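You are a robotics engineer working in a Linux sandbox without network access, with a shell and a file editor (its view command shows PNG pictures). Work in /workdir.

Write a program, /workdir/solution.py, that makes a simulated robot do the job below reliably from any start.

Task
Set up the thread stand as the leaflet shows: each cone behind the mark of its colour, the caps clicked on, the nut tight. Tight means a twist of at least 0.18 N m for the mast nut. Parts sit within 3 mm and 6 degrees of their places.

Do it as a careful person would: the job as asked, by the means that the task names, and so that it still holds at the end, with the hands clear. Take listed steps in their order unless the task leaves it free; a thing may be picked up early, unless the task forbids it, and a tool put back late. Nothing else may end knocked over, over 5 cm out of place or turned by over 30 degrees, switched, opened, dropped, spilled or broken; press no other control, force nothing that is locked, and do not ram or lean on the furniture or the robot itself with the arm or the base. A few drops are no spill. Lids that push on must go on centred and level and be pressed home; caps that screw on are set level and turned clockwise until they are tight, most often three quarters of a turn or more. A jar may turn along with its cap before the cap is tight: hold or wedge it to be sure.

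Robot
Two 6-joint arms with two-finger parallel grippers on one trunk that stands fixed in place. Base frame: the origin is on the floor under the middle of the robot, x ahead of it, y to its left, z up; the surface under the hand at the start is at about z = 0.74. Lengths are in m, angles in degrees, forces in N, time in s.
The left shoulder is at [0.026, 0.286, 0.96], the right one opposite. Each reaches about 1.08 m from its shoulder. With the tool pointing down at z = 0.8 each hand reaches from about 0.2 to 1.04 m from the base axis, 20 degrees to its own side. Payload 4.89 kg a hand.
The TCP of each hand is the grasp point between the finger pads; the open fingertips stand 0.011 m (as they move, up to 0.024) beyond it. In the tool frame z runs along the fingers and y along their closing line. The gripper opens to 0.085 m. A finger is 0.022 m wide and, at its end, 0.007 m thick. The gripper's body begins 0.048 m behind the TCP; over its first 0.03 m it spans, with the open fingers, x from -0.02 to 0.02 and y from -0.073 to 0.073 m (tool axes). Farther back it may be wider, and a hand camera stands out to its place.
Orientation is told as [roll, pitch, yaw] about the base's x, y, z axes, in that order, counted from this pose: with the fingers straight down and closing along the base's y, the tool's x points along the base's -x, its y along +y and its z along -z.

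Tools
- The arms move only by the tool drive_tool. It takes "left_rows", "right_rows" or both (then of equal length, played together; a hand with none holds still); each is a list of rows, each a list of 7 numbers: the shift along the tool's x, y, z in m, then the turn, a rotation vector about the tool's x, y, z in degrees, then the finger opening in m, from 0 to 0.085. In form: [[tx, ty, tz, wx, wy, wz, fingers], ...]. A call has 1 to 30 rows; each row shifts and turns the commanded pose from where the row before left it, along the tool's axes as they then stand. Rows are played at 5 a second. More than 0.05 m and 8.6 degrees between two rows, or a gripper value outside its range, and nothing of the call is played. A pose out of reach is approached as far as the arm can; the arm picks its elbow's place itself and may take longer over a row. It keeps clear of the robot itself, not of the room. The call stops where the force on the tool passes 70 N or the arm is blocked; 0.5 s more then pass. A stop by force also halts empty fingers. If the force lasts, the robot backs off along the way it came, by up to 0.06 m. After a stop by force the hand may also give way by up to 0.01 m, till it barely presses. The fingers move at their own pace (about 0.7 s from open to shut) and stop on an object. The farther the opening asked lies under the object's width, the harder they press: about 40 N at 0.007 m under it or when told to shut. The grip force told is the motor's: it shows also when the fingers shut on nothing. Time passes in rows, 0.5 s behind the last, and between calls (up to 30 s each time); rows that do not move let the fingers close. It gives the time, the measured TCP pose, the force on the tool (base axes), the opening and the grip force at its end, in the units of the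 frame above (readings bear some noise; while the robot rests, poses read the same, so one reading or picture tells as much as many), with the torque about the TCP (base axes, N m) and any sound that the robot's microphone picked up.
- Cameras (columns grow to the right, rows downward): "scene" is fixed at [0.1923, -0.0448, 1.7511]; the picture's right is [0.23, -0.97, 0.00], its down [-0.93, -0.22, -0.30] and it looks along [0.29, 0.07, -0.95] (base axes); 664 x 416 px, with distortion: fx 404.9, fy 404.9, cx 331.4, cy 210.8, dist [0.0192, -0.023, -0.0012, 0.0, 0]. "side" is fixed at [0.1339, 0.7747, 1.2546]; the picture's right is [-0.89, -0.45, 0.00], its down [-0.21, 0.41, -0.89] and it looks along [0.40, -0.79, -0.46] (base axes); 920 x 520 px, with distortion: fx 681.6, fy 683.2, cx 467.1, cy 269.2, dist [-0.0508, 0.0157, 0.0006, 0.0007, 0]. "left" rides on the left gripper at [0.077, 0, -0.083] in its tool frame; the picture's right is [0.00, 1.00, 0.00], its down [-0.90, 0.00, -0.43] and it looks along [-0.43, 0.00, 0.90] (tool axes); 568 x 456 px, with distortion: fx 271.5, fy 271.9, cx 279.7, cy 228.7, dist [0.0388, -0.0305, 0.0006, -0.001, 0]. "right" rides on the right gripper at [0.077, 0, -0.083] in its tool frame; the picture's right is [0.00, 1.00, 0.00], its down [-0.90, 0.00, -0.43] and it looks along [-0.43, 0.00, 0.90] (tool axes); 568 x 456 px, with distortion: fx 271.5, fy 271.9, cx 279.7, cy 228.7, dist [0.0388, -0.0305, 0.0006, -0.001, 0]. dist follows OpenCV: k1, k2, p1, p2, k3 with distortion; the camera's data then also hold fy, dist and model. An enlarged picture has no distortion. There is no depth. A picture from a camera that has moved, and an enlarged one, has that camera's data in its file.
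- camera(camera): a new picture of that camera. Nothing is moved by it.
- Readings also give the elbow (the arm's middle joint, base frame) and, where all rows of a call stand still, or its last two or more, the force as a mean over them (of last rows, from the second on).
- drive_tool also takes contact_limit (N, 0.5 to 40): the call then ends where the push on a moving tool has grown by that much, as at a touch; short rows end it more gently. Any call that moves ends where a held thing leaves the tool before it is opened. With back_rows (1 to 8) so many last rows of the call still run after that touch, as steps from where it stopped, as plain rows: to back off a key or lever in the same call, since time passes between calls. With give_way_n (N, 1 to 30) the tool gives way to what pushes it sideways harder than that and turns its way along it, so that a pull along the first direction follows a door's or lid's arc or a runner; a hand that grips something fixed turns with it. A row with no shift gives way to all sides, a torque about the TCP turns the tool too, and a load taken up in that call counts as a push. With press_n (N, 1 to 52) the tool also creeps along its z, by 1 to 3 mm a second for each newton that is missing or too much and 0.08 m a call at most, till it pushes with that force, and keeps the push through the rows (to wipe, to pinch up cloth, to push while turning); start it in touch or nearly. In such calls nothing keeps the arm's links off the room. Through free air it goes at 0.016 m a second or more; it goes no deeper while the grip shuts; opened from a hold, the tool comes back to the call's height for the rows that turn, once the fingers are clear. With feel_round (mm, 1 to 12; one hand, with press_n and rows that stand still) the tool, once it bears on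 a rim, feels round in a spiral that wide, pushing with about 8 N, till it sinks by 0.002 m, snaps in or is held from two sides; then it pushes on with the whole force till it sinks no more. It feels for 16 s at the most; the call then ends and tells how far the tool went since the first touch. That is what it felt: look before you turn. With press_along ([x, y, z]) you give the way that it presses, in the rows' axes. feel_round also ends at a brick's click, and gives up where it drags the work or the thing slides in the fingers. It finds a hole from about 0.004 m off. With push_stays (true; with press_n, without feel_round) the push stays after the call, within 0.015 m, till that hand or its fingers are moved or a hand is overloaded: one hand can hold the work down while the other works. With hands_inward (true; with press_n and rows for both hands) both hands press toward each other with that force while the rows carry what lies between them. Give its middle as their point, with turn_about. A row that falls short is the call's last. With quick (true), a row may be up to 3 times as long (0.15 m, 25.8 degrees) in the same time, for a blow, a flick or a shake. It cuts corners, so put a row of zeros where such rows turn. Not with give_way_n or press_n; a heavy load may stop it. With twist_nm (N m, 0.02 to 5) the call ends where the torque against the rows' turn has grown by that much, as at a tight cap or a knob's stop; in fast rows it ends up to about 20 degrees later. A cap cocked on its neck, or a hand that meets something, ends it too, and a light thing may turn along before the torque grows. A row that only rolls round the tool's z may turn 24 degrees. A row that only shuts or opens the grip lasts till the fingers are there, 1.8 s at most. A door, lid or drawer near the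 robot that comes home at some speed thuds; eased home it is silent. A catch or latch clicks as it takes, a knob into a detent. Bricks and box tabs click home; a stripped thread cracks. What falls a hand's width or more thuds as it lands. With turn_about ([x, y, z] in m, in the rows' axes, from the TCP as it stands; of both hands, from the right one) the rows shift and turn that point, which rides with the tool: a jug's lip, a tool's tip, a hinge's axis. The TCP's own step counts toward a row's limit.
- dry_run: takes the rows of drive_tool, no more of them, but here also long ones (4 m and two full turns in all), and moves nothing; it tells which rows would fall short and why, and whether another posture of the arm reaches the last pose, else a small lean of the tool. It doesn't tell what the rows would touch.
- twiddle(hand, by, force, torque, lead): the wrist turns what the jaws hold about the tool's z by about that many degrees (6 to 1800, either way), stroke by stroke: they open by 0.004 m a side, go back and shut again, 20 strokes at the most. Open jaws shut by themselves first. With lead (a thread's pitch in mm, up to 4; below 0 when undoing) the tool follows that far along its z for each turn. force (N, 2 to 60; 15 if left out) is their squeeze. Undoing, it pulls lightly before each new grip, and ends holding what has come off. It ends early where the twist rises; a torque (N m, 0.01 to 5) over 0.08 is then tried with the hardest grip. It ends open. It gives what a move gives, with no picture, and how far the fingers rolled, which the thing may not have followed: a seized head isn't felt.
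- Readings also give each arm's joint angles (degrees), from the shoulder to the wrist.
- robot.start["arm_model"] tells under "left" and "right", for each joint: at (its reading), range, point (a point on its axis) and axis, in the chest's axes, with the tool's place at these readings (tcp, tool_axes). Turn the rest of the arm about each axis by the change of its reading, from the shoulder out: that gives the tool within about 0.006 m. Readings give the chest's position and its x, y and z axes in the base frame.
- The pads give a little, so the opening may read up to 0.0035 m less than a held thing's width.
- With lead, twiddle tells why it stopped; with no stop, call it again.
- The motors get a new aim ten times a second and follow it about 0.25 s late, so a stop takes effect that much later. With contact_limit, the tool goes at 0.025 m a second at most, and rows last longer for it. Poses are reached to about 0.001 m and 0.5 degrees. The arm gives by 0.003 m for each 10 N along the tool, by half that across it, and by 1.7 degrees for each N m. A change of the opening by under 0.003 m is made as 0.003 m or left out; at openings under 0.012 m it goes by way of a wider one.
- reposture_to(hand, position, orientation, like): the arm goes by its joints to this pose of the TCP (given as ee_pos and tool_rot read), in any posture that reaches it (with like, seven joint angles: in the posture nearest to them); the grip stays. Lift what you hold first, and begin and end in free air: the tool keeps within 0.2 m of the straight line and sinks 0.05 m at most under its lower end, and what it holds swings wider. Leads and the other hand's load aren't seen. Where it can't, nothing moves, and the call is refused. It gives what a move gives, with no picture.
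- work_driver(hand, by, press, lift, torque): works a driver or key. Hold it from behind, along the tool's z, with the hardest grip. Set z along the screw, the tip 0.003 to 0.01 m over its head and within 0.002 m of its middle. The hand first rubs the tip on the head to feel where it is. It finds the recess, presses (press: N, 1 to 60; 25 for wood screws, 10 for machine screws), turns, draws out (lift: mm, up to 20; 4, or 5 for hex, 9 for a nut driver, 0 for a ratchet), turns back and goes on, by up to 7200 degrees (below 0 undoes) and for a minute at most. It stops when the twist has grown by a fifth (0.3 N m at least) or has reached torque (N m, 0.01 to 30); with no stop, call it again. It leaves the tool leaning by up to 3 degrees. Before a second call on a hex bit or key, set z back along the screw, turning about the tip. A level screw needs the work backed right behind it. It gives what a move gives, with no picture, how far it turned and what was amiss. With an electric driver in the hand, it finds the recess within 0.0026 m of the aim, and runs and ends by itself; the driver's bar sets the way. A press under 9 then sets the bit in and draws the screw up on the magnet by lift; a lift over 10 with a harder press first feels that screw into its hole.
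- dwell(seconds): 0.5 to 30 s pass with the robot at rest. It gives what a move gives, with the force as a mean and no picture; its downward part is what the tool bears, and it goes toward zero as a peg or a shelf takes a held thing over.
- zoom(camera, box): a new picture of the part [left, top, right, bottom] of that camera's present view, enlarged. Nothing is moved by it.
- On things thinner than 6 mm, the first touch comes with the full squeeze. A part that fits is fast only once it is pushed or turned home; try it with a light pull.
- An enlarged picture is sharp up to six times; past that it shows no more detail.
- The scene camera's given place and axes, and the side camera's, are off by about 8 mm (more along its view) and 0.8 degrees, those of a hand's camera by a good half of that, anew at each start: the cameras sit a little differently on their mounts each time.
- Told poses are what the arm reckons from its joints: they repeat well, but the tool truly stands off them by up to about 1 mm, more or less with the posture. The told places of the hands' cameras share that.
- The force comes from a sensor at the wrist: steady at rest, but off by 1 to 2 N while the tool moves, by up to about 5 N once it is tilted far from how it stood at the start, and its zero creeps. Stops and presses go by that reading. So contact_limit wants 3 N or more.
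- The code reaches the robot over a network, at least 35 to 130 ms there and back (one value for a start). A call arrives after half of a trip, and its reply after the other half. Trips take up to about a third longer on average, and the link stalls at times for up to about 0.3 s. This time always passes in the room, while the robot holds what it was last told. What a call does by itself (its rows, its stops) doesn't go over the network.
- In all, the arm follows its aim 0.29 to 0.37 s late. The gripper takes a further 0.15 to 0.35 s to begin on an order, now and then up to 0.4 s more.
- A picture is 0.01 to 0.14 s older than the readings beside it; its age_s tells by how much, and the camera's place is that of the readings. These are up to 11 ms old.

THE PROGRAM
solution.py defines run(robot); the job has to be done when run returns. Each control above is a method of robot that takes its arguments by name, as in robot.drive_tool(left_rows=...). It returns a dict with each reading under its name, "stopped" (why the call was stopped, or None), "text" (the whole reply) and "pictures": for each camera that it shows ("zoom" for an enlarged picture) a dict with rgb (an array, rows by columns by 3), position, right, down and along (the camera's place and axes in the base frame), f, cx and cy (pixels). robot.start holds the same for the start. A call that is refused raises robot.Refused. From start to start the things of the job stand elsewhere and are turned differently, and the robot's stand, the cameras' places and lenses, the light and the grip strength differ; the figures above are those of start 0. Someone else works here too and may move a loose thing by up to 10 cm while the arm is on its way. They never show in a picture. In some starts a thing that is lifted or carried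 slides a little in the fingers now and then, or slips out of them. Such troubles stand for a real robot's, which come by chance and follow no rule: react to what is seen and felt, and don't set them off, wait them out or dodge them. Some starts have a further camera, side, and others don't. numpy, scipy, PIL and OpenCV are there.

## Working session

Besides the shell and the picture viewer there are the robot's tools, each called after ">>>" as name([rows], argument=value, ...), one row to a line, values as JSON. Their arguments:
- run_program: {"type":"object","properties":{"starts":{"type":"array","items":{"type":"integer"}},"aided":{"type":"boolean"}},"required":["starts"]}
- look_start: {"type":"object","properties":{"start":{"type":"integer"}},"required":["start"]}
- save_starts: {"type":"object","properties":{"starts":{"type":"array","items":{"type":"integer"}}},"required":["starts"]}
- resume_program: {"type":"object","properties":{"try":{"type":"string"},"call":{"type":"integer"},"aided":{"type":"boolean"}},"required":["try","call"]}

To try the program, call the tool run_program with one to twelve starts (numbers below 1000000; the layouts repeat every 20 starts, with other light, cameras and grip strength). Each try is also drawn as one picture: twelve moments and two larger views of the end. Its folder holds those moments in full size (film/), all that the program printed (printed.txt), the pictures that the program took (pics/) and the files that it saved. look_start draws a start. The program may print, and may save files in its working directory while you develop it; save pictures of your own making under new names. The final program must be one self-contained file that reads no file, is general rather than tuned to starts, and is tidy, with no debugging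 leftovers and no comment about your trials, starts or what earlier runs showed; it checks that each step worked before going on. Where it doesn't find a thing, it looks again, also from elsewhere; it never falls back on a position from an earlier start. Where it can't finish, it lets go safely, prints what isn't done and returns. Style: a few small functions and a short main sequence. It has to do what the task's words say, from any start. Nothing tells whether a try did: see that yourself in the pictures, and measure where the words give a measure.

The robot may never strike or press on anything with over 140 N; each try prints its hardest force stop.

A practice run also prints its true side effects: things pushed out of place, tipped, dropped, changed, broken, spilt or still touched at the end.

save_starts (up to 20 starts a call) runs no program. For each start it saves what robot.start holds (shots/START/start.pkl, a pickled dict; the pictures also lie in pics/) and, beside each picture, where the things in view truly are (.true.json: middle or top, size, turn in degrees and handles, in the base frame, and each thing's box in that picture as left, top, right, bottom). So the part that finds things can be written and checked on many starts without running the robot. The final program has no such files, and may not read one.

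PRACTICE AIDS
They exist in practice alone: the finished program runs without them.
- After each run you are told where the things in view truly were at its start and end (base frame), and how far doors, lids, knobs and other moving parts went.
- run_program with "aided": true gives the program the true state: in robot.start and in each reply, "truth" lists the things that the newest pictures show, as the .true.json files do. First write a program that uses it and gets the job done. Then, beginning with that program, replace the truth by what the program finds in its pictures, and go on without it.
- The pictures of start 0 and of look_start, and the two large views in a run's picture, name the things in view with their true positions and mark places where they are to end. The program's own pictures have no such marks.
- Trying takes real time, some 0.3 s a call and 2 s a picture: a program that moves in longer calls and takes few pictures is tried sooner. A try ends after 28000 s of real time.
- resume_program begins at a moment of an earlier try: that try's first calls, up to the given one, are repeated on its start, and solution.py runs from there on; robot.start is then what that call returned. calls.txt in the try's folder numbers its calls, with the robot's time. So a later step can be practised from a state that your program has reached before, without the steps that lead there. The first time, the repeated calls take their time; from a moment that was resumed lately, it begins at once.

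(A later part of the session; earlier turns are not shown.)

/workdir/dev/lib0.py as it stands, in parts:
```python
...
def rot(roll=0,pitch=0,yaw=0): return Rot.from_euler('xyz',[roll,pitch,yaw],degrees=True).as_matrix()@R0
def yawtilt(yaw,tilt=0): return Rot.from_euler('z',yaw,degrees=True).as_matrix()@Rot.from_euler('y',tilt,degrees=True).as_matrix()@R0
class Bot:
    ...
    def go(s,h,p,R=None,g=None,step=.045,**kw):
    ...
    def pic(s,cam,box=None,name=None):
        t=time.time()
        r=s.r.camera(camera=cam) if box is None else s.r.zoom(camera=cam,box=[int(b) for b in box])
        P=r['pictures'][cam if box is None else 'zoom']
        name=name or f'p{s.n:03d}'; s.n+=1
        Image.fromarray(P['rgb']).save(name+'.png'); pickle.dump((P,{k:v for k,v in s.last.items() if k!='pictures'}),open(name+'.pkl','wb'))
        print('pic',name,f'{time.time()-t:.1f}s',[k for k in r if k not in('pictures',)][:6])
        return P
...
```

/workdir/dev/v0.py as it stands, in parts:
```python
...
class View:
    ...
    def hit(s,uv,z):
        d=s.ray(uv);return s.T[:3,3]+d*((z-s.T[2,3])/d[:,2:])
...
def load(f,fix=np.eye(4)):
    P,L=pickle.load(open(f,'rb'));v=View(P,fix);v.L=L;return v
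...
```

View /workdir/tmp/a.png

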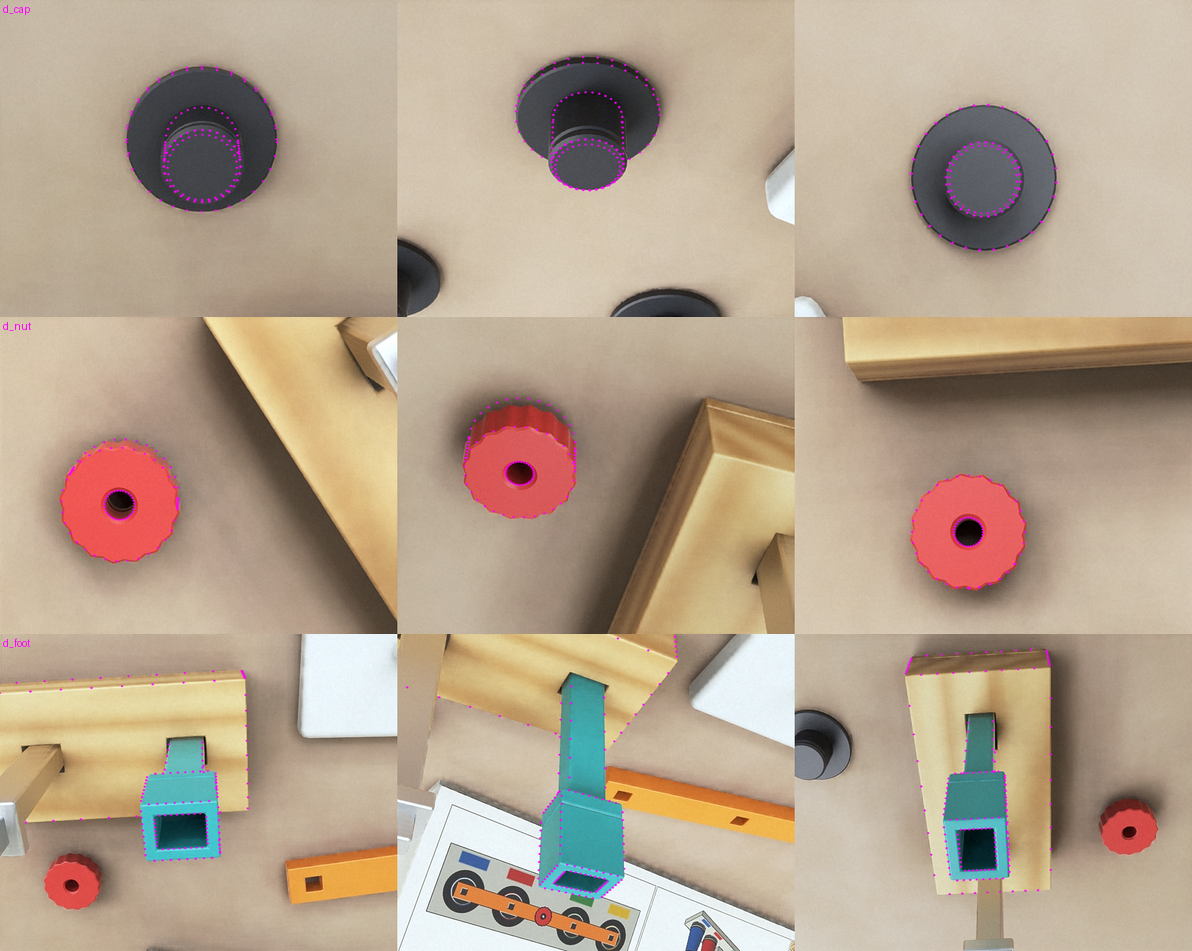

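```bash
cd /workdir; cat > dev/e4.py <<'EOF'
def run(robot):
    b=Bot(robot)
    B=[t for t in robot.start['truth'] if 'base' in t['name']][0]
    for h,o,sg in(('right','left',-1),('left','right',1)):
        b.go(o,[.42,-sg*.48,1.1],rot())
        for k,(x,y) in enumerate([(.42,.33),(.62,.30),(.62,0),(.42,0)]):
            b.go(h,[x,sg*y,1.1],yawtilt(0,10 if x<.5 else 0)); b.last=robot.dwell(seconds=.5); b.pic(h,name=f'sur_{h}{k}')
        X=np.array([*B['centre'][:2],.754])
        sh=np.array([.06,sg*.42,0]);u=X-sh;u[2]=0;u/=np.linalg.norm(u)
        for k,(yaw,lean) in enumerate([(0,0),(-80,0),(-40,22),(40,22),(80,0)]):
            R=Rot.from_rotvec(np.cross(u,[0,0,1])*lean,degrees=True).as_matrix()@yawtilt(yaw)
            a=R@[-.30,0,.95]; c=X-a*(.29)/abs(a[2]); p=c-R@[.077,0,-.083]
            b.go(h,p,R);b.last=robot.dwell(seconds=.5); b.pic(h,name=f'cal_{h}{k}')
        b.go(h,[.45,sg*.2,1.08],rot())
    b.go('left',[.42,.48,1.1],rot());b.pic('scene',name='scene')
EOF
cat dev/lib0.py dev/e4.py > solution.py
cat > tmp/col.py <<'EOF'
import sys;sys.path.insert(0,'dev')
import v0,pickle,numpy as np,cv2
np.set_printoptions(precision=2,suppress=True,linewidth=200)
D={}
for i in range(20):
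    S=pickle.load(open(f'shots/{i}/start.pkl','rb'))
    for c in('left','right'):
        v=v0.View(S['pictures'][c]);im=v.rgb.astype(float)
        H,W=im.shape[:2];uv=np.stack(np.meshgrid(np.arange(0,W,4),np.arange(0,H,4)),-1).reshape(-1,2);X=v.hit(uv,.74)
        px=im[uv[:,1],uv[:,0]];m=(X[:,0]>.35)&(X[:,0]<.8)&(abs(X[:,1])<.5)&(px[:,0]>px[:,2]*1.08)&(px.mean(1)>70)
        t=np.median(px[m],0);print(i,c,t,np.log(t[0]/t[1]).round(2),np.log(t[1]/t[2]).round(2),np.percentile(np.log(px[m][:,0]/px[m][:,2]),[5,25,75,95]),np.percentile(px[m].mean(1),[5,95]))
EOF
python3 tmp/col.py
```

```text
0 left [179. 153. 130.] 0.16 0.16 [0.22 0.26 0.34 0.41] [110.67 177.67]
0 right [178. 161. 139.] 0.1 0.15 [0.16 0.21 0.27 0.57] [113.   179.67]
1 left [186. 170. 146.] 0.09 0.15 [0.18 0.21 0.27 0.34] [114.33 184.  ]
1 right [206. 180. 151.] 0.13 0.18 [0.14 0.27 0.35 0.4 ] [135.25 201.67]
2 left [205. 182. 156.] 0.12 0.15 [0.18 0.24 0.3  0.38] [122. 206.]
2 right [192. 166. 139.] 0.15 0.18 [0.17 0.29 0.35 0.43] [122.67 183.  ]
3 left [176. 156. 134.] 0.12 0.15 [0.18 0.23 0.31 0.36] [116.67 188.  ]
3 right [170. 151. 131.] 0.12 0.14 [0.19 0.23 0.27 0.31] [111.33 166.67]
4 left [202. 189. 165.] 0.07 0.14 [0.14 0.18 0.24 0.29] [129.33 203.33]
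4 right [207. 192. 166.] 0.08 0.15 [0.15 0.18 0.24 0.46] [144.33 205.33]
5 left [204. 171. 142.] 0.18 0.19 [0.21 0.34 0.39 0.44] [110. 195.]
5 right [192. 154. 128.] 0.22 0.18 [0.11 0.38 0.42 0.48] [121.   210.67]
6 left [165. 148. 136.] 0.11 0.08 [0.15 0.18 0.21 0.26] [109.67 169.33]
6 right [182. 166. 150.] 0.09 0.1 [0.11 0.15 0.2  0.4 ] [121.67 192.33]
7 left [180. 156. 128.] 0.14 0.2 [0.23 0.3  0.35 0.4 ] [111.82 173.67]
7 right [203. 188. 159.] 0.08 0.17 [0.14 0.18 0.26 0.32] [143. 204.]
8 left [225. 201. 183.] 0.11 0.09 [0.14 0.17 0.26 0.35] [159.   219.33]
8 right [223. 199. 176.] 0.11 0.12 [0.16 0.19 0.27 0.33] [162.33 216.  ]
9 left [190. 166. 139.] 0.14 0.18 [0.22 0.28 0.35 0.4 ] [122.53 192.33]
9 right [196. 172. 149.] 0.13 0.14 [0.2  0.25 0.3  0.62] [126.67 185.33]
10 left [193. 169. 143.] 0.13 0.17 [0.2  0.25 0.33 0.39] [120.17 189.33]
10 right [185. 157. 128.] 0.16 0.2 [0.14 0.33 0.38 0.45] [119.33 181.  ]
11 left [180. 165. 148.] 0.09 0.11 [0.11 0.14 0.22 0.27] [116.33 189.33]
11 right [218. 200. 182.] 0.09 0.09 [0.12 0.15 0.23 0.28] [158.   213.67]
12 left [223. 206. 181.] 0.08 0.13 [0.12 0.15 0.25 0.31] [153.67 225.33]
12 right [207. 195. 171.] 0.06 0.13 [0.14 0.16 0.24 0.57] [137.63 212.33]
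13 left [182. 160. 129.] 0.13 0.22 [0.24 0.28 0.36 0.42] [114. 189.]
13 right [189. 168. 134.] 0.12 0.23 [0.24 0.28 0.35 0.6 ] [117.   190.67]
14 left [195. 164. 133.] 0.17 0.21 [0.09 0.36 0.41 0.45] [108. 233.]
14 right [206. 195. 173.] 0.05 0.12 [0.09 0.12 0.19 0.41] [147. 217.]
15 left [217. 184. 148.] 0.16 0.22 [0.22 0.32 0.42 0.49] [128.33 213.67]
15 right [215.  187.5 151. ] 0.14 0.22 [0.25 0.31 0.39 0.7 ] [135.33 211.  ]
16 left [122. 108.  91.] 0.12 0.17 [0.21 0.25 0.32 0.38] [ 81.33 118.  ]
16 right [192. 170. 143.] 0.12 0.17 [0.21 0.26 0.32 0.45] [119.33 188.33]
17 left [202. 181. 151.] 0.11 0.18 [0.21 0.26 0.33 0.4 ] [135.   194.33]
17 right [174. 150. 117.] 0.15 0.25 [0.12 0.37 0.42 0.63] [108.38 173.62]
18 left [212. 196. 183.] 0.08 0.07 [0.08 0.1  0.18 0.44] [143.33 221.33]
18 right [178. 158. 136.] 0.12 0.15 [0.19 0.22 0.29 0.53] [121.33 172.33]
19 left [186. 158. 134.] 0.16 0.16 [0.22 0.3  0.34 0.38] [113.33 188.  ]
19 right [180. 156. 132.] 0.14 0.17 [0.26 0.29 0.32 0.49] [114.33 170.45]
```

>>> run_program(starts=[20,21,23,26,28,30,32,33,35,36,37,39], aided=true)

```text
start 20: the program ran to its end; ended at 72 s after 60 calls; force stops 0; side effects: none; picture: runs/006_start20/film.png
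truly, at the start (base frame, m): thread stand base middle [0.608, -0.043, 0.801], turned -88.0 degrees; cone cushion middle [0.439, 0.239, 0.744], turned -77.0 degrees; cone holder middle [0.432, -0.094, 0.758], turned 77.0 degrees; thread cone middle [0.717, 0.184, 0.782], turned 179.0 degrees; cone cushion middle [0.42, -0.277, 0.744], turned -156.0 degrees; cone holder middle [0.65, 0.431, 0.758], turned -27.0 degrees; thread cone middle [0.631, 0.182, 0.782], turned -87.0 degrees; cone cushion middle [0.506, 0.142, 0.744], turned 145.0 degrees; cone holder middle [0.549, 0.336, 0.758], turned -59.0 degrees; thread cone middle [0.839, 0.259, 0.782], turned -104.0 degrees; cone cushion middle [0.49, 0.055, 0.744], turned 93.0 degrees; cone holder middle [0.54, 0.241, 0.758], turned 50.0 degrees; thread cone middle [0.636, 0.28, 0.782], turned -71.0 degrees; mast foot middle [0.659, -0.25, 0.795], turned -86.0 degrees; mast rod middle [0.663, -0.31, 0.802], turned -86.0 degrees; thread guide bar middle [0.71, -0.068, 0.745], turned 99.0 degrees
truly, at the end (base frame, m): thread stand base middle [0.608, -0.043, 0.801], turned -88.0 degrees; cone cushion middle [0.439, 0.239, 0.744], turned -77.0 degrees; cone holder middle [0.432, -0.094, 0.758], turned 77.0 degrees; thread cone middle [0.717, 0.184, 0.782], turned 179.0 degrees; cone cushion middle [0.42, -0.277, 0.744], turned -156.0 degrees; cone holder middle [0.65, 0.431, 0.758], turned -27.0 degrees; thread cone middle [0.631, 0.182, 0.782], turned -87.0 degrees; cone cushion middle [0.506, 0.142, 0.744], turned 145.0 degrees; cone holder middle [0.549, 0.336, 0.758], turned -59.0 degrees; thread cone middle [0.839, 0.259, 0.782], turned -104.0 degrees; cone cushion middle [0.49, 0.055, 0.744], turned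 93.0 degrees; cone holder middle [0.54, 0.241, 0.758], turned 50.0 degrees; thread cone middle [0.636, 0.28, 0.782], turned -71.0 degrees; mast foot middle [0.659, -0.25, 0.795], turned -86.0 degrees; mast rod middle [0.663, -0.31, 0.802], turned -86.0 degrees; thread guide bar middle [0.71, -0.068, 0.745], turned 99.0 degrees
ken', 'truth']
go [ 0.45 -0.2   1.08] 1.3s t 36.5 [0.45, -0.1997, 1.0796] [-0.1, -0.1, -0.1] F [-0.3, 0.5, -0.2] T [-0.05, -0.06, -0.02] gap 0.0852 0.1 stop None []
go [ 0.42 -0.48  1.1 ] 1.6s t 38.6 [0.421, -0.4799, 1.1007] [0.0, 0.0, 0.1] F [0.1, 0.0, 0.1] T [0.0, 0.0, 0.01] gap 0.0852 0.1 stop None []
go [0.42 0.33 1.1 ] 0.7s t 40.0 [0.42, 0.3302, 1.1001] [0.3, 10.1, 0.1] F [0.1, 0.0, 0.1] T [0.01, 0.05, 0.02] gap 0.0852 0.1 stop None []
pic sur_left0 1.3s ['stopped', 'text', 'taken', 'truth']
go [0.62 0.3  1.1 ] 0.8s t 42.9 [0.6198, 0.2989, 1.0993] [0.0, 0.1, -0.4] F [-0.4, -0.6, 0.2] T [0.07, -0.05, 0.01] gap 0.0852 0.0 stop None []
pic sur_left1 1.1s ['stopped', 'text', 'taken', 'truth']
go [0.62 0.   1.1 ] 1.0s t 46.3 [0.6203, -0.0001, 1.0995] [0.2, 0.0, 0.2] F [-0.8, -1.4, 0.2] T [0.17, -0.08, 0.0] gap 0.0852 0.1 stop None []
pic sur_left2 1.2s ['stopped', 'text', 'taken', 'truth']
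go [0.42 0.   1.1 ] 0.8s t 49.2 [0.4194, 0.0, 1.0995] [0.2, 9.8, -0.1] F [-0.3, -0.6, 0.0] T [0.09, -0.03, -0.01] gap 0.0852 0.1 stop None []
pic sur_left3 1.5s ['stopped', 'text', 'taken', 'truth']
go [ 0.5934 -0.043   0.961 ] 0.9s t 52.4 [0.594, -0.0434, 0.9604] [0.1, 0.2, -0.1] F [0.2, -0.6, -0.3] T [0.08, 0.0, 0.02] gap 0.0852 0.1 stop None []
pic cal_left0 1.6s ['stopped', 'text', 'taken', 'truth']
go [ 0.6055 -0.0286  0.961 ] 1.1s t 56.3 [0.6061, -0.0284, 0.9617] [0.0, 0.0, -80.1] F [-0.1, -0.9, -0.3] T [0.12, -0.03, 0.02] gap 0.0852 0.0 stop None []
pic cal_left1 1.2s ['stopped', 'text', 'taken', 'truth']
go [0.5034 0.0452 0.9959] 0.9s t 59.4 [0.5029, 0.0449, 0.9959] [-0.1, -22.2, -39.8] F [-0.7, -0.8, 0.4] T [0.11, -0.08, 0.07] gap 0.0852 0.1 stop None []
pic cal_left2 1.5s ['stopped', 'text', 'taken', 'truth']
go [ 0.5221 -0.0014  0.972 ] 1.2s t 63.3 [0.5223, -0.0005, 0.9713] [-21.4, -3.7, 40.9] F [-1.2, -0.4, 0.6] T [0.07, -0.14, 0.07] gap 0.0852 0.1 stop None []
pic cal_left3 1.1s ['stopped', 'text', 'taken', 'truth']
go [ 0.6055 -0.0574  0.961 ] 0.9s t 66.4 [0.6051, -0.0585, 0.9615] [0.1, 0.3, 79.9] F [-0.9, -0.4, -0.3] T [0.07, -0.11, 0.01] gap 0.0852 0.1 stop None []
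pic cal_left4 1.6s ['stopped', 'text', 'taken', 'truth']
go [0.45 0.2  1.08] 1.3s t 70.3 [0.4501, 0.1997, 1.0804] [0.0, 0.1, 0.1] F [-0.3, -0.7, 0.0] T [0.13, -0.04, 0.01] gap 0.0852 0.1 stop None []
go [0.42 0.48 1.1 ] 1.1s t 72.4 [0.4187, 0.4797, 1.1007] [-0.2, 0.1, 0.1] F [-0.5, -1.3, -0.1] T [0.2, -0.07, 0.02] gap 0.0852 0.1 stop None []
pic scene 1.2s ['stopped', 'text', 'taken', 'truth']

start 21: the program ran to its end; ended at 76 s after 60 calls; force stops 0; side effects: none; picture: runs/006_start21/film.png
truly, at the start (base frame, m): thread stand base middle [0.522, 0.02, 0.801], turned -90.0 degrees; cone cushion middle [0.351, 0.342, 0.744], turned -3.0 degrees; cone holder middle [0.415, 0.263, 0.758], turned -8.0 degrees; thread cone middle [0.645, 0.252, 0.782], turned -105.0 degrees; cone cushion middle [0.416, 0.066, 0.744], turned -100.0 degrees; cone holder middle [0.438, -0.064, 0.758], turned 165.0 degrees; thread cone middle [0.52, 0.25, 0.782], turned -78.0 degrees; cone cushion middle [0.647, 0.14, 0.744], turned -145.0 degrees; cone holder middle [0.715, 0.328, 0.758], turned 127.0 degrees; thread cone middle [0.637, 0.367, 0.782], turned -120.0 degrees; cone cushion middle [0.343, -0.176, 0.744], turned -108.0 degrees; cone holder middle [0.439, 0.145, 0.758], turned -5.0 degrees; thread cone middle [0.462, 0.367, 0.782], turned -73.0 degrees; mast foot middle [0.555, -0.203, 0.795], turned -85.0 degrees; mast rod middle [0.561, -0.262, 0.802], turned -85.0 degrees; thread guide bar middle [0.332, 0.019, 0.745], turned -83.0 degrees
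truly, at the end (base frame, m): thread stand base middle [0.522, 0.02, 0.801], turned -90.0 degrees; cone cushion middle [0.351, 0.342, 0.744], turned -3.0 degrees; cone holder middle [0.415, 0.263, 0.758], turned -8.0 degrees; thread cone middle [0.645, 0.252, 0.782], turned -105.0 degrees; cone cushion middle [0.416, 0.066, 0.744], turned -100.0 degrees; cone holder middle [0.438, -0.064, 0.758], turned 165.0 degrees; thread cone middle [0.52, 0.25, 0.782], turned -78.0 degrees; cone cushion middle [0.647, 0.14, 0.744], turned -145.0 degrees; cone holder middle [0.715, 0.328, 0.758], turned 127.0 degrees; thread cone middle [0.637, 0.367, 0.782], turned -120.0 degrees; cone cushion middle [0.343, -0.176, 0.744], turned -108.0 degrees; cone holder middle [0.439, 0.145, 0.758], turned -5.0 degrees; thread cone middle [0.462, 0.367, 0.782], turned -73.0 degrees; mast foot middle [0.555, -0.203, 0.795], turned -85.0 degrees; mast rod middle [0.561, -0.262, 0.802], turned -85.0 degrees; thread guide bar middle [0.332, 0.019, 0.745], turned -83.0 degrees
pped', 'text', 'taken', 'truth']
go [ 0.45 -0.2   1.08] 1.3s t 36.4 [0.4508, -0.1997, 1.0806] [-0.2, 0.0, 0.0] F [0.5, 0.0, -0.6] T [0.02, 0.06, 0.02] gap 0.0853 0.1 stop None []
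go [ 0.42 -0.48  1.1 ] 1.3s t 38.9 [0.4204, -0.4797, 1.0996] [0.1, 0.0, 0.1] F [0.7, 0.4, -0.6] T [-0.03, 0.13, 0.02] gap 0.0853 0.0 stop None []
go [0.42 0.33 1.1 ] 0.7s t 40.5 [0.4201, 0.3307, 1.1003] [0.0, 10.1, 0.0] F [0.0, -0.1, 0.3] T [-0.02, -0.01, 0.01] gap 0.0853 0.1 stop None []
pic sur_left0 1.1s ['stopped', 'text', 'taken', 'truth']
go [0.62 0.3  1.1 ] 0.9s t 43.6 [0.6201, 0.2993, 1.0998] [0.3, 0.4, 0.0] F [0.6, -0.3, -0.3] T [0.01, 0.07, -0.01] gap 0.0853 0.1 stop None []
pic sur_left1 1.0s ['stopped', 'text', 'taken', 'truth']
go [0.62 0.   1.1 ] 1.0s t 47.2 [0.6205, -0.0001, 1.0999] [0.3, 0.1, 0.1] F [0.3, -0.1, 0.3] T [0.02, 0.05, 0.01] gap 0.0853 0.0 stop None []
pic sur_left2 1.0s ['stopped', 'text', 'taken', 'truth']
go [0.42 0.   1.1 ] 0.9s t 50.3 [0.4196, -0.0007, 1.0999] [-0.3, 9.8, 0.0] F [0.0, -0.1, 0.7] T [0.01, -0.02, 0.0] gap 0.0853 0.0 stop None []
pic sur_left3 0.9s ['stopped', 'text', 'taken', 'truth']
go [0.5074 0.02   0.961 ] 0.9s t 53.3 [0.5081, 0.0203, 0.9614] [-0.1, 0.1, 0.0] F [0.8, 0.0, 0.0] T [-0.02, 0.09, 0.02] gap 0.0853 0.1 stop None []
pic cal_left0 1.0s ['stopped', 'text', 'taken', 'truth']
go [0.5195 0.0344 0.961 ] 1.5s t 57.7 [0.5197, 0.0346, 0.9615] [0.0, 0.2, -79.7] F [0.2, 0.0, -0.2] T [-0.02, 0.01, 0.01] gap 0.0853 0.1 stop None []
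pic cal_left1 1.2s ['stopped', 'text', 'taken', 'truth']
go [0.4182 0.1091 0.9959] 0.9s t 61.0 [0.418, 0.1093, 0.9955] [-0.4, -22.1, -40.3] F [-0.4, 0.5, -2.0] T [-0.09, -0.13, -0.01] gap 0.0853 0.1 stop None []
pic cal_left2 1.1s ['stopped', 'text', 'taken', 'truth']
go [0.4371 0.0624 0.9716] 1.3s t 65.4 [0.4373, 0.062, 0.9721] [-21.9, -3.5, 41.0] F [-0.4, 0.8, -1.6] T [-0.13, -0.1, -0.01] gap 0.0853 0.0 stop None []
pic cal_left3 0.9s ['stopped', 'text', 'taken', 'truth']
go [0.5195 0.0056 0.961 ] 1.1s t 68.7 [0.5194, 0.0054, 0.9608] [0.1, 0.0, 80.0] F [0.0, -0.2, -0.1] T [0.0, -0.01, 0.01] gap 0.0853 0.0 stop None []
pic cal_left4 1.0s ['stopped', 'text', 'taken', 'truth']
go [0.45 0.2  1.08] 1.3s t 73.1 [0.4497, 0.2, 1.0795] [0.2, -0.1, -0.2] F [0.5, -0.7, -0.2] T [0.1, 0.06, 0.02] gap 0.0853 0.1 stop None []
go [0.42 0.48 1.1 ] 1.3s t 75.4 [0.4192, 0.4797, 1.0993] [-0.1, 0.0, 0.3] F [0.5, -0.6, -0.1] T [0.07, 0.05, 0.0] gap 0.0853 0.1 stop None []
pic scene 0.9s ['stopped', 'text', 'taken', 'truth']

start 23: the program ran to its end; ended at 80 s after 60 calls; force stops 0; side effects: none; picture: runs/006_start23/film.png
truly, at the start (base frame, m): thread stand base middle [0.597, -0.076, 0.801], turned -103.0 degrees; cone cushion middle [0.369, 0.223, 0.744], turned 46.0 degrees; cone holder middle [0.595, 0.224, 0.758], turned -73.0 degrees; thread cone middle [0.632, 0.156, 0.782], turned -80.0 degrees; cone cushion middle [0.463, 0.037, 0.744], turned -109.0 degrees; cone holder middle [0.48, 0.311, 0.758], turned -25.0 degrees; thread cone middle [0.48, 0.139, 0.782], turned -71.0 degrees; cone cushion middle [0.433, -0.125, 0.744], turned -32.0 degrees; cone holder middle [0.363, 0.109, 0.758], turned -94.0 degrees; thread cone middle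 [0.669, 0.241, 0.782], turned -26.0 degrees; cone cushion middle [0.388, -0.472, 0.744], turned -75.0 degrees; cone holder middle [0.57, 0.288, 0.758], turned 111.0 degrees; thread cone middle [0.498, 0.229, 0.782], turned -93.0 degrees; mast foot middle [0.58, -0.34, 0.795], turned -96.0 degrees; mast rod middle [0.574, -0.4, 0.802], turned -96.0 degrees; thread guide bar middle [0.319, -0.152, 0.745], turned -78.0 degrees
truly, at the end (base frame, m): thread stand base middle [0.597, -0.076, 0.801], turned -103.0 degrees; cone cushion middle [0.369, 0.223, 0.744], turned 46.0 degrees; cone holder middle [0.595, 0.224, 0.758], turned -73.0 degrees; thread cone middle [0.632, 0.156, 0.782], turned -80.0 degrees; cone cushion middle [0.463, 0.037, 0.744], turned -109.0 degrees; cone holder middle [0.48, 0.311, 0.758], turned -25.0 degrees; thread cone middle [0.48, 0.139, 0.782], turned -71.0 degrees; cone cushion middle [0.433, -0.125, 0.744], turned -32.0 degrees; cone holder middle [0.363, 0.109, 0.758], turned -94.0 degrees; thread cone middle [0.669, 0.241, 0.782], turned -26.0 degrees; cone cushion middle [0.388, -0.472, 0.744], turned -75.0 degrees; cone holder middle [0.57, 0.288, 0.758], turned 111.0 degrees; thread cone middle [0.498, 0.229, 0.782], turned -93.0 degrees; mast foot middle [0.58, -0.34, 0.795], turned -96.0 degrees; mast rod middle [0.574, -0.4, 0.802], turned -96.0 degrees; thread guide bar middle [0.319, -0.152, 0.745], turned -78.0 degrees
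 'taken', 'truth']
go [ 0.45 -0.2   1.08] 1.2s t 37.7 [0.4497, -0.1992, 1.0793] [-0.1, -0.4, 0.0] F [0.3, 0.0, 0.0] T [-0.01, 0.04, -0.01] gap 0.0853 0.1 stop None []
go [ 0.42 -0.48  1.1 ] 1.2s t 40.6 [0.4197, -0.4795, 1.1001] [-0.2, 0.1, -0.3] F [0.0, 0.4, 0.1] T [-0.07, 0.0, -0.01] gap 0.0853 0.1 stop None []
go [0.42 0.33 1.1 ] 1.3s t 42.1 [0.4201, 0.3299, 1.0994] [0.4, 10.0, 0.3] F [-0.4, -0.4, 0.6] T [0.03, -0.08, 0.0] gap 0.0853 0.2 stop None []
pic sur_left0 1.0s ['stopped', 'text', 'taken', 'truth']
go [0.62 0.3  1.1 ] 1.1s t 45.9 [0.6202, 0.2995, 1.0998] [0.1, 0.0, -0.2] F [0.1, 0.0, 0.3] T [0.0, 0.0, -0.01] gap 0.0853 0.0 stop None []
pic sur_left1 0.9s ['stopped', 'text', 'taken', 'truth']
go [0.62 0.   1.1 ] 1.3s t 50.2 [0.6212, 0.0009, 1.101] [-0.2, 0.0, -0.1] F [0.0, 0.3, -0.4] T [-0.03, -0.01, -0.01] gap 0.0853 0.1 stop None []
pic sur_left2 1.1s ['stopped', 'text', 'taken', 'truth']
go [0.42 0.   1.1 ] 1.1s t 54.0 [0.4202, -0.002, 1.1] [0.2, 9.9, 0.1] F [0.3, -0.4, 1.0] T [0.04, 0.01, 0.0] gap 0.0853 0.0 stop None []
pic sur_left3 0.9s ['stopped', 'text', 'taken', 'truth']
go [ 0.5824 -0.076   0.961 ] 1.3s t 58.0 [0.5815, -0.0763, 0.9605] [-0.3, 0.2, 0.0] F [0.0, 0.5, 0.0] T [-0.08, 0.0, 0.01] gap 0.0853 0.1 stop None []
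pic cal_left0 0.8s ['stopped', 'text', 'taken', 'truth']
go [ 0.5945 -0.0616  0.961 ] 1.2s t 62.1 [0.5938, -0.0612, 0.9619] [-0.2, 0.0, -80.0] F [-0.2, -0.3, -0.1] T [0.03, -0.05, 0.01] gap 0.0853 0.0 stop None []
pic cal_left1 1.1s ['stopped', 'text', 'taken', 'truth']
go [0.4954 0.0155 0.9959] 1.1s t 66.2 [0.4964, 0.0148, 0.9949] [-0.8, -22.0, -39.7] F [-0.5, 1.4, -0.6] T [-0.19, -0.11, -0.06] gap 0.0853 0.1 stop None []
pic cal_left2 1.0s ['stopped', 'text', 'taken', 'truth']
go [ 0.5146 -0.0315  0.9707] 1.1s t 70.1 [0.5141, -0.0312, 0.9713] [-21.6, -2.7, 40.3] F [0.4, 1.6, 0.0] T [-0.19, 0.04, -0.08] gap 0.0853 0.0 stop None []
pic cal_left3 0.8s ['stopped', 'text', 'taken', 'truth']
go [ 0.5945 -0.0904  0.961 ] 0.9s t 73.3 [0.5943, -0.09, 0.961] [0.0, 0.0, 80.4] F [0.0, 0.1, -0.5] T [-0.02, -0.01, 0.0] gap 0.0853 0.1 stop None []
pic cal_left4 0.9s ['stopped', 'text', 'taken', 'truth']
go [0.45 0.2  1.08] 1.3s t 77.4 [0.4507, 0.2008, 1.0793] [-0.4, -0.1, 0.0] F [0.3, 0.4, 0.2] T [-0.05, 0.02, 0.0] gap 0.0853 0.1 stop None []
go [0.42 0.48 1.1 ] 1.2s t 79.5 [0.4196, 0.4795, 1.1017] [0.2, 0.2, 0.1] F [0.3, -0.1, -0.2] T [0.02, 0.03, -0.02] gap 0.0853 0.0 stop None []
pic scene 0.9s ['stopped', 'text', 'taken', 'truth']

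start 26: the program ran to its end; ended at 72 s after 60 calls; force stops 0; side effects: none; picture: runs/006_start26/film.png
truly, at the start (base frame, m): thread stand base middle [0.465, -0.073, 0.801], turned -87.0 degrees; cone cushion middle [0.598, -0.005, 0.744], turned 142.0 degrees; cone holder middle [0.756, 0.241, 0.758], turned 179.0 degrees; thread cone middle [0.624, 0.104, 0.782], turned -113.0 degrees; cone cushion middle [0.365, 0.161, 0.744], turned 86.0 degrees; cone holder middle [0.568, 0.305, 0.758], turned 119.0 degrees; thread cone middle [0.44, 0.14, 0.782], turned -97.0 degrees; cone cushion middle [0.304, -0.447, 0.744], turned -17.0 degrees; cone holder middle [0.299, 0.273, 0.758], turned 63.0 degrees; thread cone middle [0.593, 0.21, 0.782], turned -82.0 degrees; cone cushion middle [0.592, -0.18, 0.744], turned 7.0 degrees; cone holder middle [0.414, 0.238, 0.758], turned 147.0 degrees; thread cone middle [0.491, 0.222, 0.782], turned -81.0 degrees; mast foot middle [0.507, -0.325, 0.795], turned -82.0 degrees; mast rod middle [0.516, -0.385, 0.802], turned -82.0 degrees; thread guide bar middle [0.314, -0.065, 0.745], turned -91.0 degrees
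truly, at the end (base frame, m): thread stand base middle [0.465, -0.073, 0.801], turned -87.0 degrees; cone cushion middle [0.598, -0.005, 0.744], turned 142.0 degrees; cone holder middle [0.756, 0.241, 0.758], turned 179.0 degrees; thread cone middle [0.624, 0.104, 0.782], turned -113.0 degrees; cone cushion middle [0.365, 0.161, 0.744], turned 86.0 degrees; cone holder middle [0.568, 0.305, 0.758], turned 119.0 degrees; thread cone middle [0.44, 0.14, 0.782], turned -97.0 degrees; cone cushion middle [0.304, -0.447, 0.744], turned -17.0 degrees; cone holder middle [0.299, 0.273, 0.758], turned 63.0 degrees; thread cone middle [0.593, 0.21, 0.782], turned -82.0 degrees; cone cushion middle [0.592, -0.18, 0.744], turned 7.0 degrees; cone holder middle [0.414, 0.238, 0.758], turned 147.0 degrees; thread cone middle [0.491, 0.222, 0.782], turned -81.0 degrees; mast foot middle [0.507, -0.325, 0.795], turned -82.0 degrees; mast rod middle [0.516, -0.385, 0.802], turned -82.0 degrees; thread guide bar middle [0.314, -0.065, 0.745], turned -91.0 degrees
o [ 0.45 -0.2   1.08] 1.2s t 35.7 [0.4495, -0.1992, 1.0806] [-0.1, -0.3, -0.2] F [0.0, 0.2, -0.2] T [-0.04, 0.01, 0.0] gap 0.0853 0.1 stop None []
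go [ 0.42 -0.48  1.1 ] 1.1s t 37.8 [0.4203, -0.4799, 1.1009] [0.1, 0.0, 0.0] F [0.0, 0.1, 0.1] T [-0.02, 0.0, 0.01] gap 0.0853 0.2 stop None []
go [0.42 0.33 1.1 ] 0.8s t 39.3 [0.4198, 0.3297, 1.1007] [0.2, 9.8, 0.0] F [0.0, -0.3, -1.4] T [0.04, 0.03, -0.03] gap 0.0853 0.0 stop None []
pic sur_left0 0.9s ['stopped', 'text', 'taken', 'truth']
go [0.62 0.3  1.1 ] 0.9s t 42.2 [0.6199, 0.3001, 1.0996] [-0.1, 0.3, 0.0] F [-0.4, 0.4, -0.5] T [-0.07, -0.09, 0.0] gap 0.0853 0.0 stop None []
pic sur_left1 1.0s ['stopped', 'text', 'taken', 'truth']
go [0.62 0.   1.1 ] 1.1s t 45.5 [0.6195, -0.0004, 1.0994] [0.0, 0.1, 0.0] F [0.2, -0.4, -0.1] T [0.07, 0.02, -0.02] gap 0.0853 0.0 stop None []
pic sur_left2 1.0s ['stopped', 'text', 'taken', 'truth']
go [0.42 0.   1.1 ] 0.8s t 48.4 [0.4199, -0.0002, 1.0998] [-0.1, 9.7, 0.0] F [0.3, -0.3, -0.7] T [0.04, 0.05, -0.03] gap 0.0853 0.0 stop None []
pic sur_left3 1.1s ['stopped', 'text', 'taken', 'truth']
go [ 0.4504 -0.073   0.961 ] 0.7s t 51.2 [0.4495, -0.0726, 0.9606] [0.5, 0.3, 0.1] F [0.1, -0.3, -0.1] T [0.03, 0.0, -0.01] gap 0.0853 0.0 stop None []
pic cal_left0 1.0s ['stopped', 'text', 'taken', 'truth']
go [ 0.4625 -0.0586  0.961 ] 1.3s t 55.3 [0.4634, -0.0585, 0.9613] [-0.2, 0.0, -80.3] F [-0.2, -0.5, -0.3] T [0.07, -0.06, -0.02] gap 0.0853 0.0 stop None []
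pic cal_left1 1.2s ['stopped', 'text', 'taken', 'truth']
go [0.3738 0.0276 0.9954] 0.9s t 58.5 [0.3727, 0.0272, 0.9941] [-4.3, -21.9, -39.0] F [-0.1, 0.1, 0.1] T [0.0, -0.02, -0.03] gap 0.0853 0.0 stop None []
pic cal_left2 1.2s ['stopped', 'text', 'taken', 'truth']
go [ 0.3939 -0.0205  0.9667] 1.1s t 62.4 [0.3938, -0.0205, 0.9672] [-22.1, 0.3, 40.1] F [0.1, 0.5, 0.1] T [-0.08, 0.03, -0.04] gap 0.0853 0.1 stop None []
pic cal_left3 1.1s ['stopped', 'text', 'taken', 'truth']
go [ 0.4625 -0.0874  0.961 ] 1.3s t 65.5 [0.4621, -0.087, 0.9609] [0.2, -0.4, 80.0] F [-0.3, 0.0, 0.0] T [-0.01, -0.05, -0.03] gap 0.0853 0.1 stop None []
pic cal_left4 1.0s ['stopped', 'text', 'taken', 'truth']
go [0.45 0.2  1.08] 1.2s t 69.4 [0.4496, 0.2005, 1.0799] [-0.1, -0.3, 0.2] F [-0.1, -0.4, -0.1] T [0.08, -0.04, -0.01] gap 0.0853 0.0 stop None []
go [0.42 0.48 1.1 ] 1.1s t 71.5 [0.4203, 0.4789, 1.1002] [-0.2, 0.2, -0.1] F [-0.1, -0.3, -0.4] T [0.04, -0.03, -0.02] gap 0.0853 0.1 stop None []
pic scene 1.0s ['stopped', 'text', 'taken', 'truth']

start 28: the program ran to its end; ended at 76 s after 60 calls; force stops 0; side effects: none; picture: runs/006_start28/film.png
truly, at the start (base frame, m): thread stand base middle [0.61, -0.047, 0.801], turned 103.0 degrees; cone cushion middle [0.384, 0.331, 0.744], turned 98.0 degrees; cone holder middle [0.397, 0.188, 0.758], turned -15.0 degrees; thread cone middle [0.69, 0.2, 0.782], turned -94.0 degrees; cone cushion middle [0.483, 0.007, 0.744], turned -97.0 degrees; cone holder middle [0.474, 0.216, 0.758], turned 164.0 degrees; thread cone middle [0.469, 0.124, 0.782], turned -113.0 degrees; cone cushion middle [0.48, -0.075, 0.744], turned -90.0 degrees; cone holder middle [0.565, 0.315, 0.758], turned 18.0 degrees; thread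 cone middle [0.79, 0.207, 0.782], turned -57.0 degrees; cone cushion middle [0.427, -0.401, 0.744], turned -7.0 degrees; cone holder middle [0.636, 0.406, 0.758], turned 158.0 degrees; thread cone middle [0.591, 0.236, 0.782], turned -93.0 degrees; mast foot middle [0.603, -0.301, 0.795], turned -82.0 degrees; mast rod middle [0.612, -0.36, 0.802], turned -82.0 degrees; thread guide bar middle [0.416, -0.08, 0.745], turned 94.0 degrees
truly, at the end (base frame, m): thread stand base middle [0.61, -0.047, 0.801], turned 103.0 degrees; cone cushion middle [0.384, 0.331, 0.744], turned 98.0 degrees; cone holder middle [0.397, 0.188, 0.758], turned -15.0 degrees; thread cone middle [0.69, 0.2, 0.782], turned -94.0 degrees; cone cushion middle [0.483, 0.007, 0.744], turned -97.0 degrees; cone holder middle [0.474, 0.216, 0.758], turned 164.0 degrees; thread cone middle [0.469, 0.124, 0.782], turned -113.0 degrees; cone cushion middle [0.48, -0.075, 0.744], turned -90.0 degrees; cone holder middle [0.565, 0.315, 0.758], turned 18.0 degrees; thread cone middle [0.79, 0.207, 0.782], turned -57.0 degrees; cone cushion middle [0.427, -0.401, 0.744], turned -7.0 degrees; cone holder middle [0.636, 0.406, 0.758], turned 158.0 degrees; thread cone middle [0.591, 0.236, 0.782], turned -93.0 degrees; mast foot middle [0.603, -0.301, 0.795], turned -82.0 degrees; mast rod middle [0.612, -0.36, 0.802], turned -82.0 degrees; thread guide bar middle [0.416, -0.08, 0.745], turned 94.0 degrees
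ken', 'truth']
go [ 0.45 -0.2   1.08] 1.2s t 36.8 [0.4502, -0.1999, 1.0809] [-0.2, 0.1, -0.1] F [-0.1, -0.4, -0.9] T [0.07, 0.0, 0.02] gap 0.0853 0.0 stop None []
go [ 0.42 -0.48  1.1 ] 1.2s t 39.0 [0.4211, -0.48, 1.1] [0.0, 0.1, 0.0] F [0.3, 0.5, -0.4] T [-0.08, 0.05, 0.02] gap 0.0853 0.1 stop None []
go [0.42 0.33 1.1 ] 0.7s t 40.6 [0.42, 0.3301, 1.1005] [0.2, 10.1, 0.0] F [0.3, 0.4, 0.0] T [-0.06, 0.06, 0.0] gap 0.0853 0.0 stop None []
pic sur_left0 0.9s ['stopped', 'text', 'taken', 'truth']
go [0.62 0.3  1.1 ] 0.9s t 43.9 [0.6203, 0.3002, 1.0996] [-0.2, -0.1, 0.0] F [-0.1, -0.8, -1.0] T [0.11, -0.01, -0.01] gap 0.0853 0.1 stop None []
pic sur_left1 0.9s ['stopped', 'text', 'taken', 'truth']
go [0.62 0.   1.1 ] 1.1s t 47.5 [0.6195, -0.0004, 1.0983] [0.2, -0.1, 0.1] F [0.8, -0.2, -0.1] T [0.01, 0.15, 0.0] gap 0.0853 0.0 stop None []
pic sur_left2 0.9s ['stopped', 'text', 'taken', 'truth']
go [0.42 0.   1.1 ] 0.9s t 50.7 [0.4202, 0.0006, 1.101] [0.2, 10.1, 0.1] F [0.8, -0.5, 0.0] T [0.1, 0.12, -0.01] gap 0.0853 0.0 stop None []
pic sur_left3 0.9s ['stopped', 'text', 'taken', 'truth']
go [ 0.5954 -0.047   0.961 ] 0.9s t 54.2 [0.595, -0.0479, 0.9612] [-0.1, 0.1, 0.0] F [-0.1, -0.5, -0.7] T [0.07, 0.0, 0.0] gap 0.0853 0.0 stop None []
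pic cal_left0 0.9s ['stopped', 'text', 'taken', 'truth']
go [ 0.6075 -0.0326  0.961 ] 1.3s t 58.5 [0.6076, -0.0325, 0.9613] [-0.1, 0.1, -80.1] F [-0.2, -0.2, -0.8] T [0.04, -0.01, 0.01] gap 0.0853 0.1 stop None []
pic cal_left1 0.8s ['stopped', 'text', 'taken', 'truth']
go [0.5056 0.0414 0.9959] 0.9s t 62.0 [0.5056, 0.0414, 0.9949] [-0.1, -22.2, -40.2] F [0.0, -1.0, -1.2] T [0.1, -0.04, 0.03] gap 0.0853 0.1 stop None []
pic cal_left2 1.2s ['stopped', 'text', 'taken', 'truth']
go [ 0.5243 -0.0052  0.9719] 1.2s t 66.3 [0.5241, -0.0054, 0.9718] [-21.4, -3.5, 41.1] F [-0.8, -0.3, -0.7] T [0.01, -0.1, 0.04] gap 0.0853 0.1 stop None []
pic cal_left3 0.8s ['stopped', 'text', 'taken', 'truth']
go [ 0.6075 -0.0614  0.961 ] 0.9s t 69.7 [0.6075, -0.0608, 0.9608] [-0.1, 0.1, 79.9] F [-0.1, 0.0, 0.2] T [-0.01, -0.01, -0.01] gap 0.0853 0.0 stop None []
pic cal_left4 0.9s ['stopped', 'text', 'taken', 'truth']
go [0.45 0.2  1.08] 1.2s t 74.0 [0.4488, 0.1986, 1.0815] [0.0, -0.1, 0.2] F [-0.3, -0.6, -0.5] T [0.11, -0.05, 0.0] gap 0.0853 0.0 stop None []
go [0.42 0.48 1.1 ] 1.5s t 76.3 [0.4203, 0.4798, 1.1002] [0.0, 0.0, 0.2] F [0.0, -0.5, -0.2] T [0.09, -0.02, 0.0] gap 0.0853 0.0 stop None []
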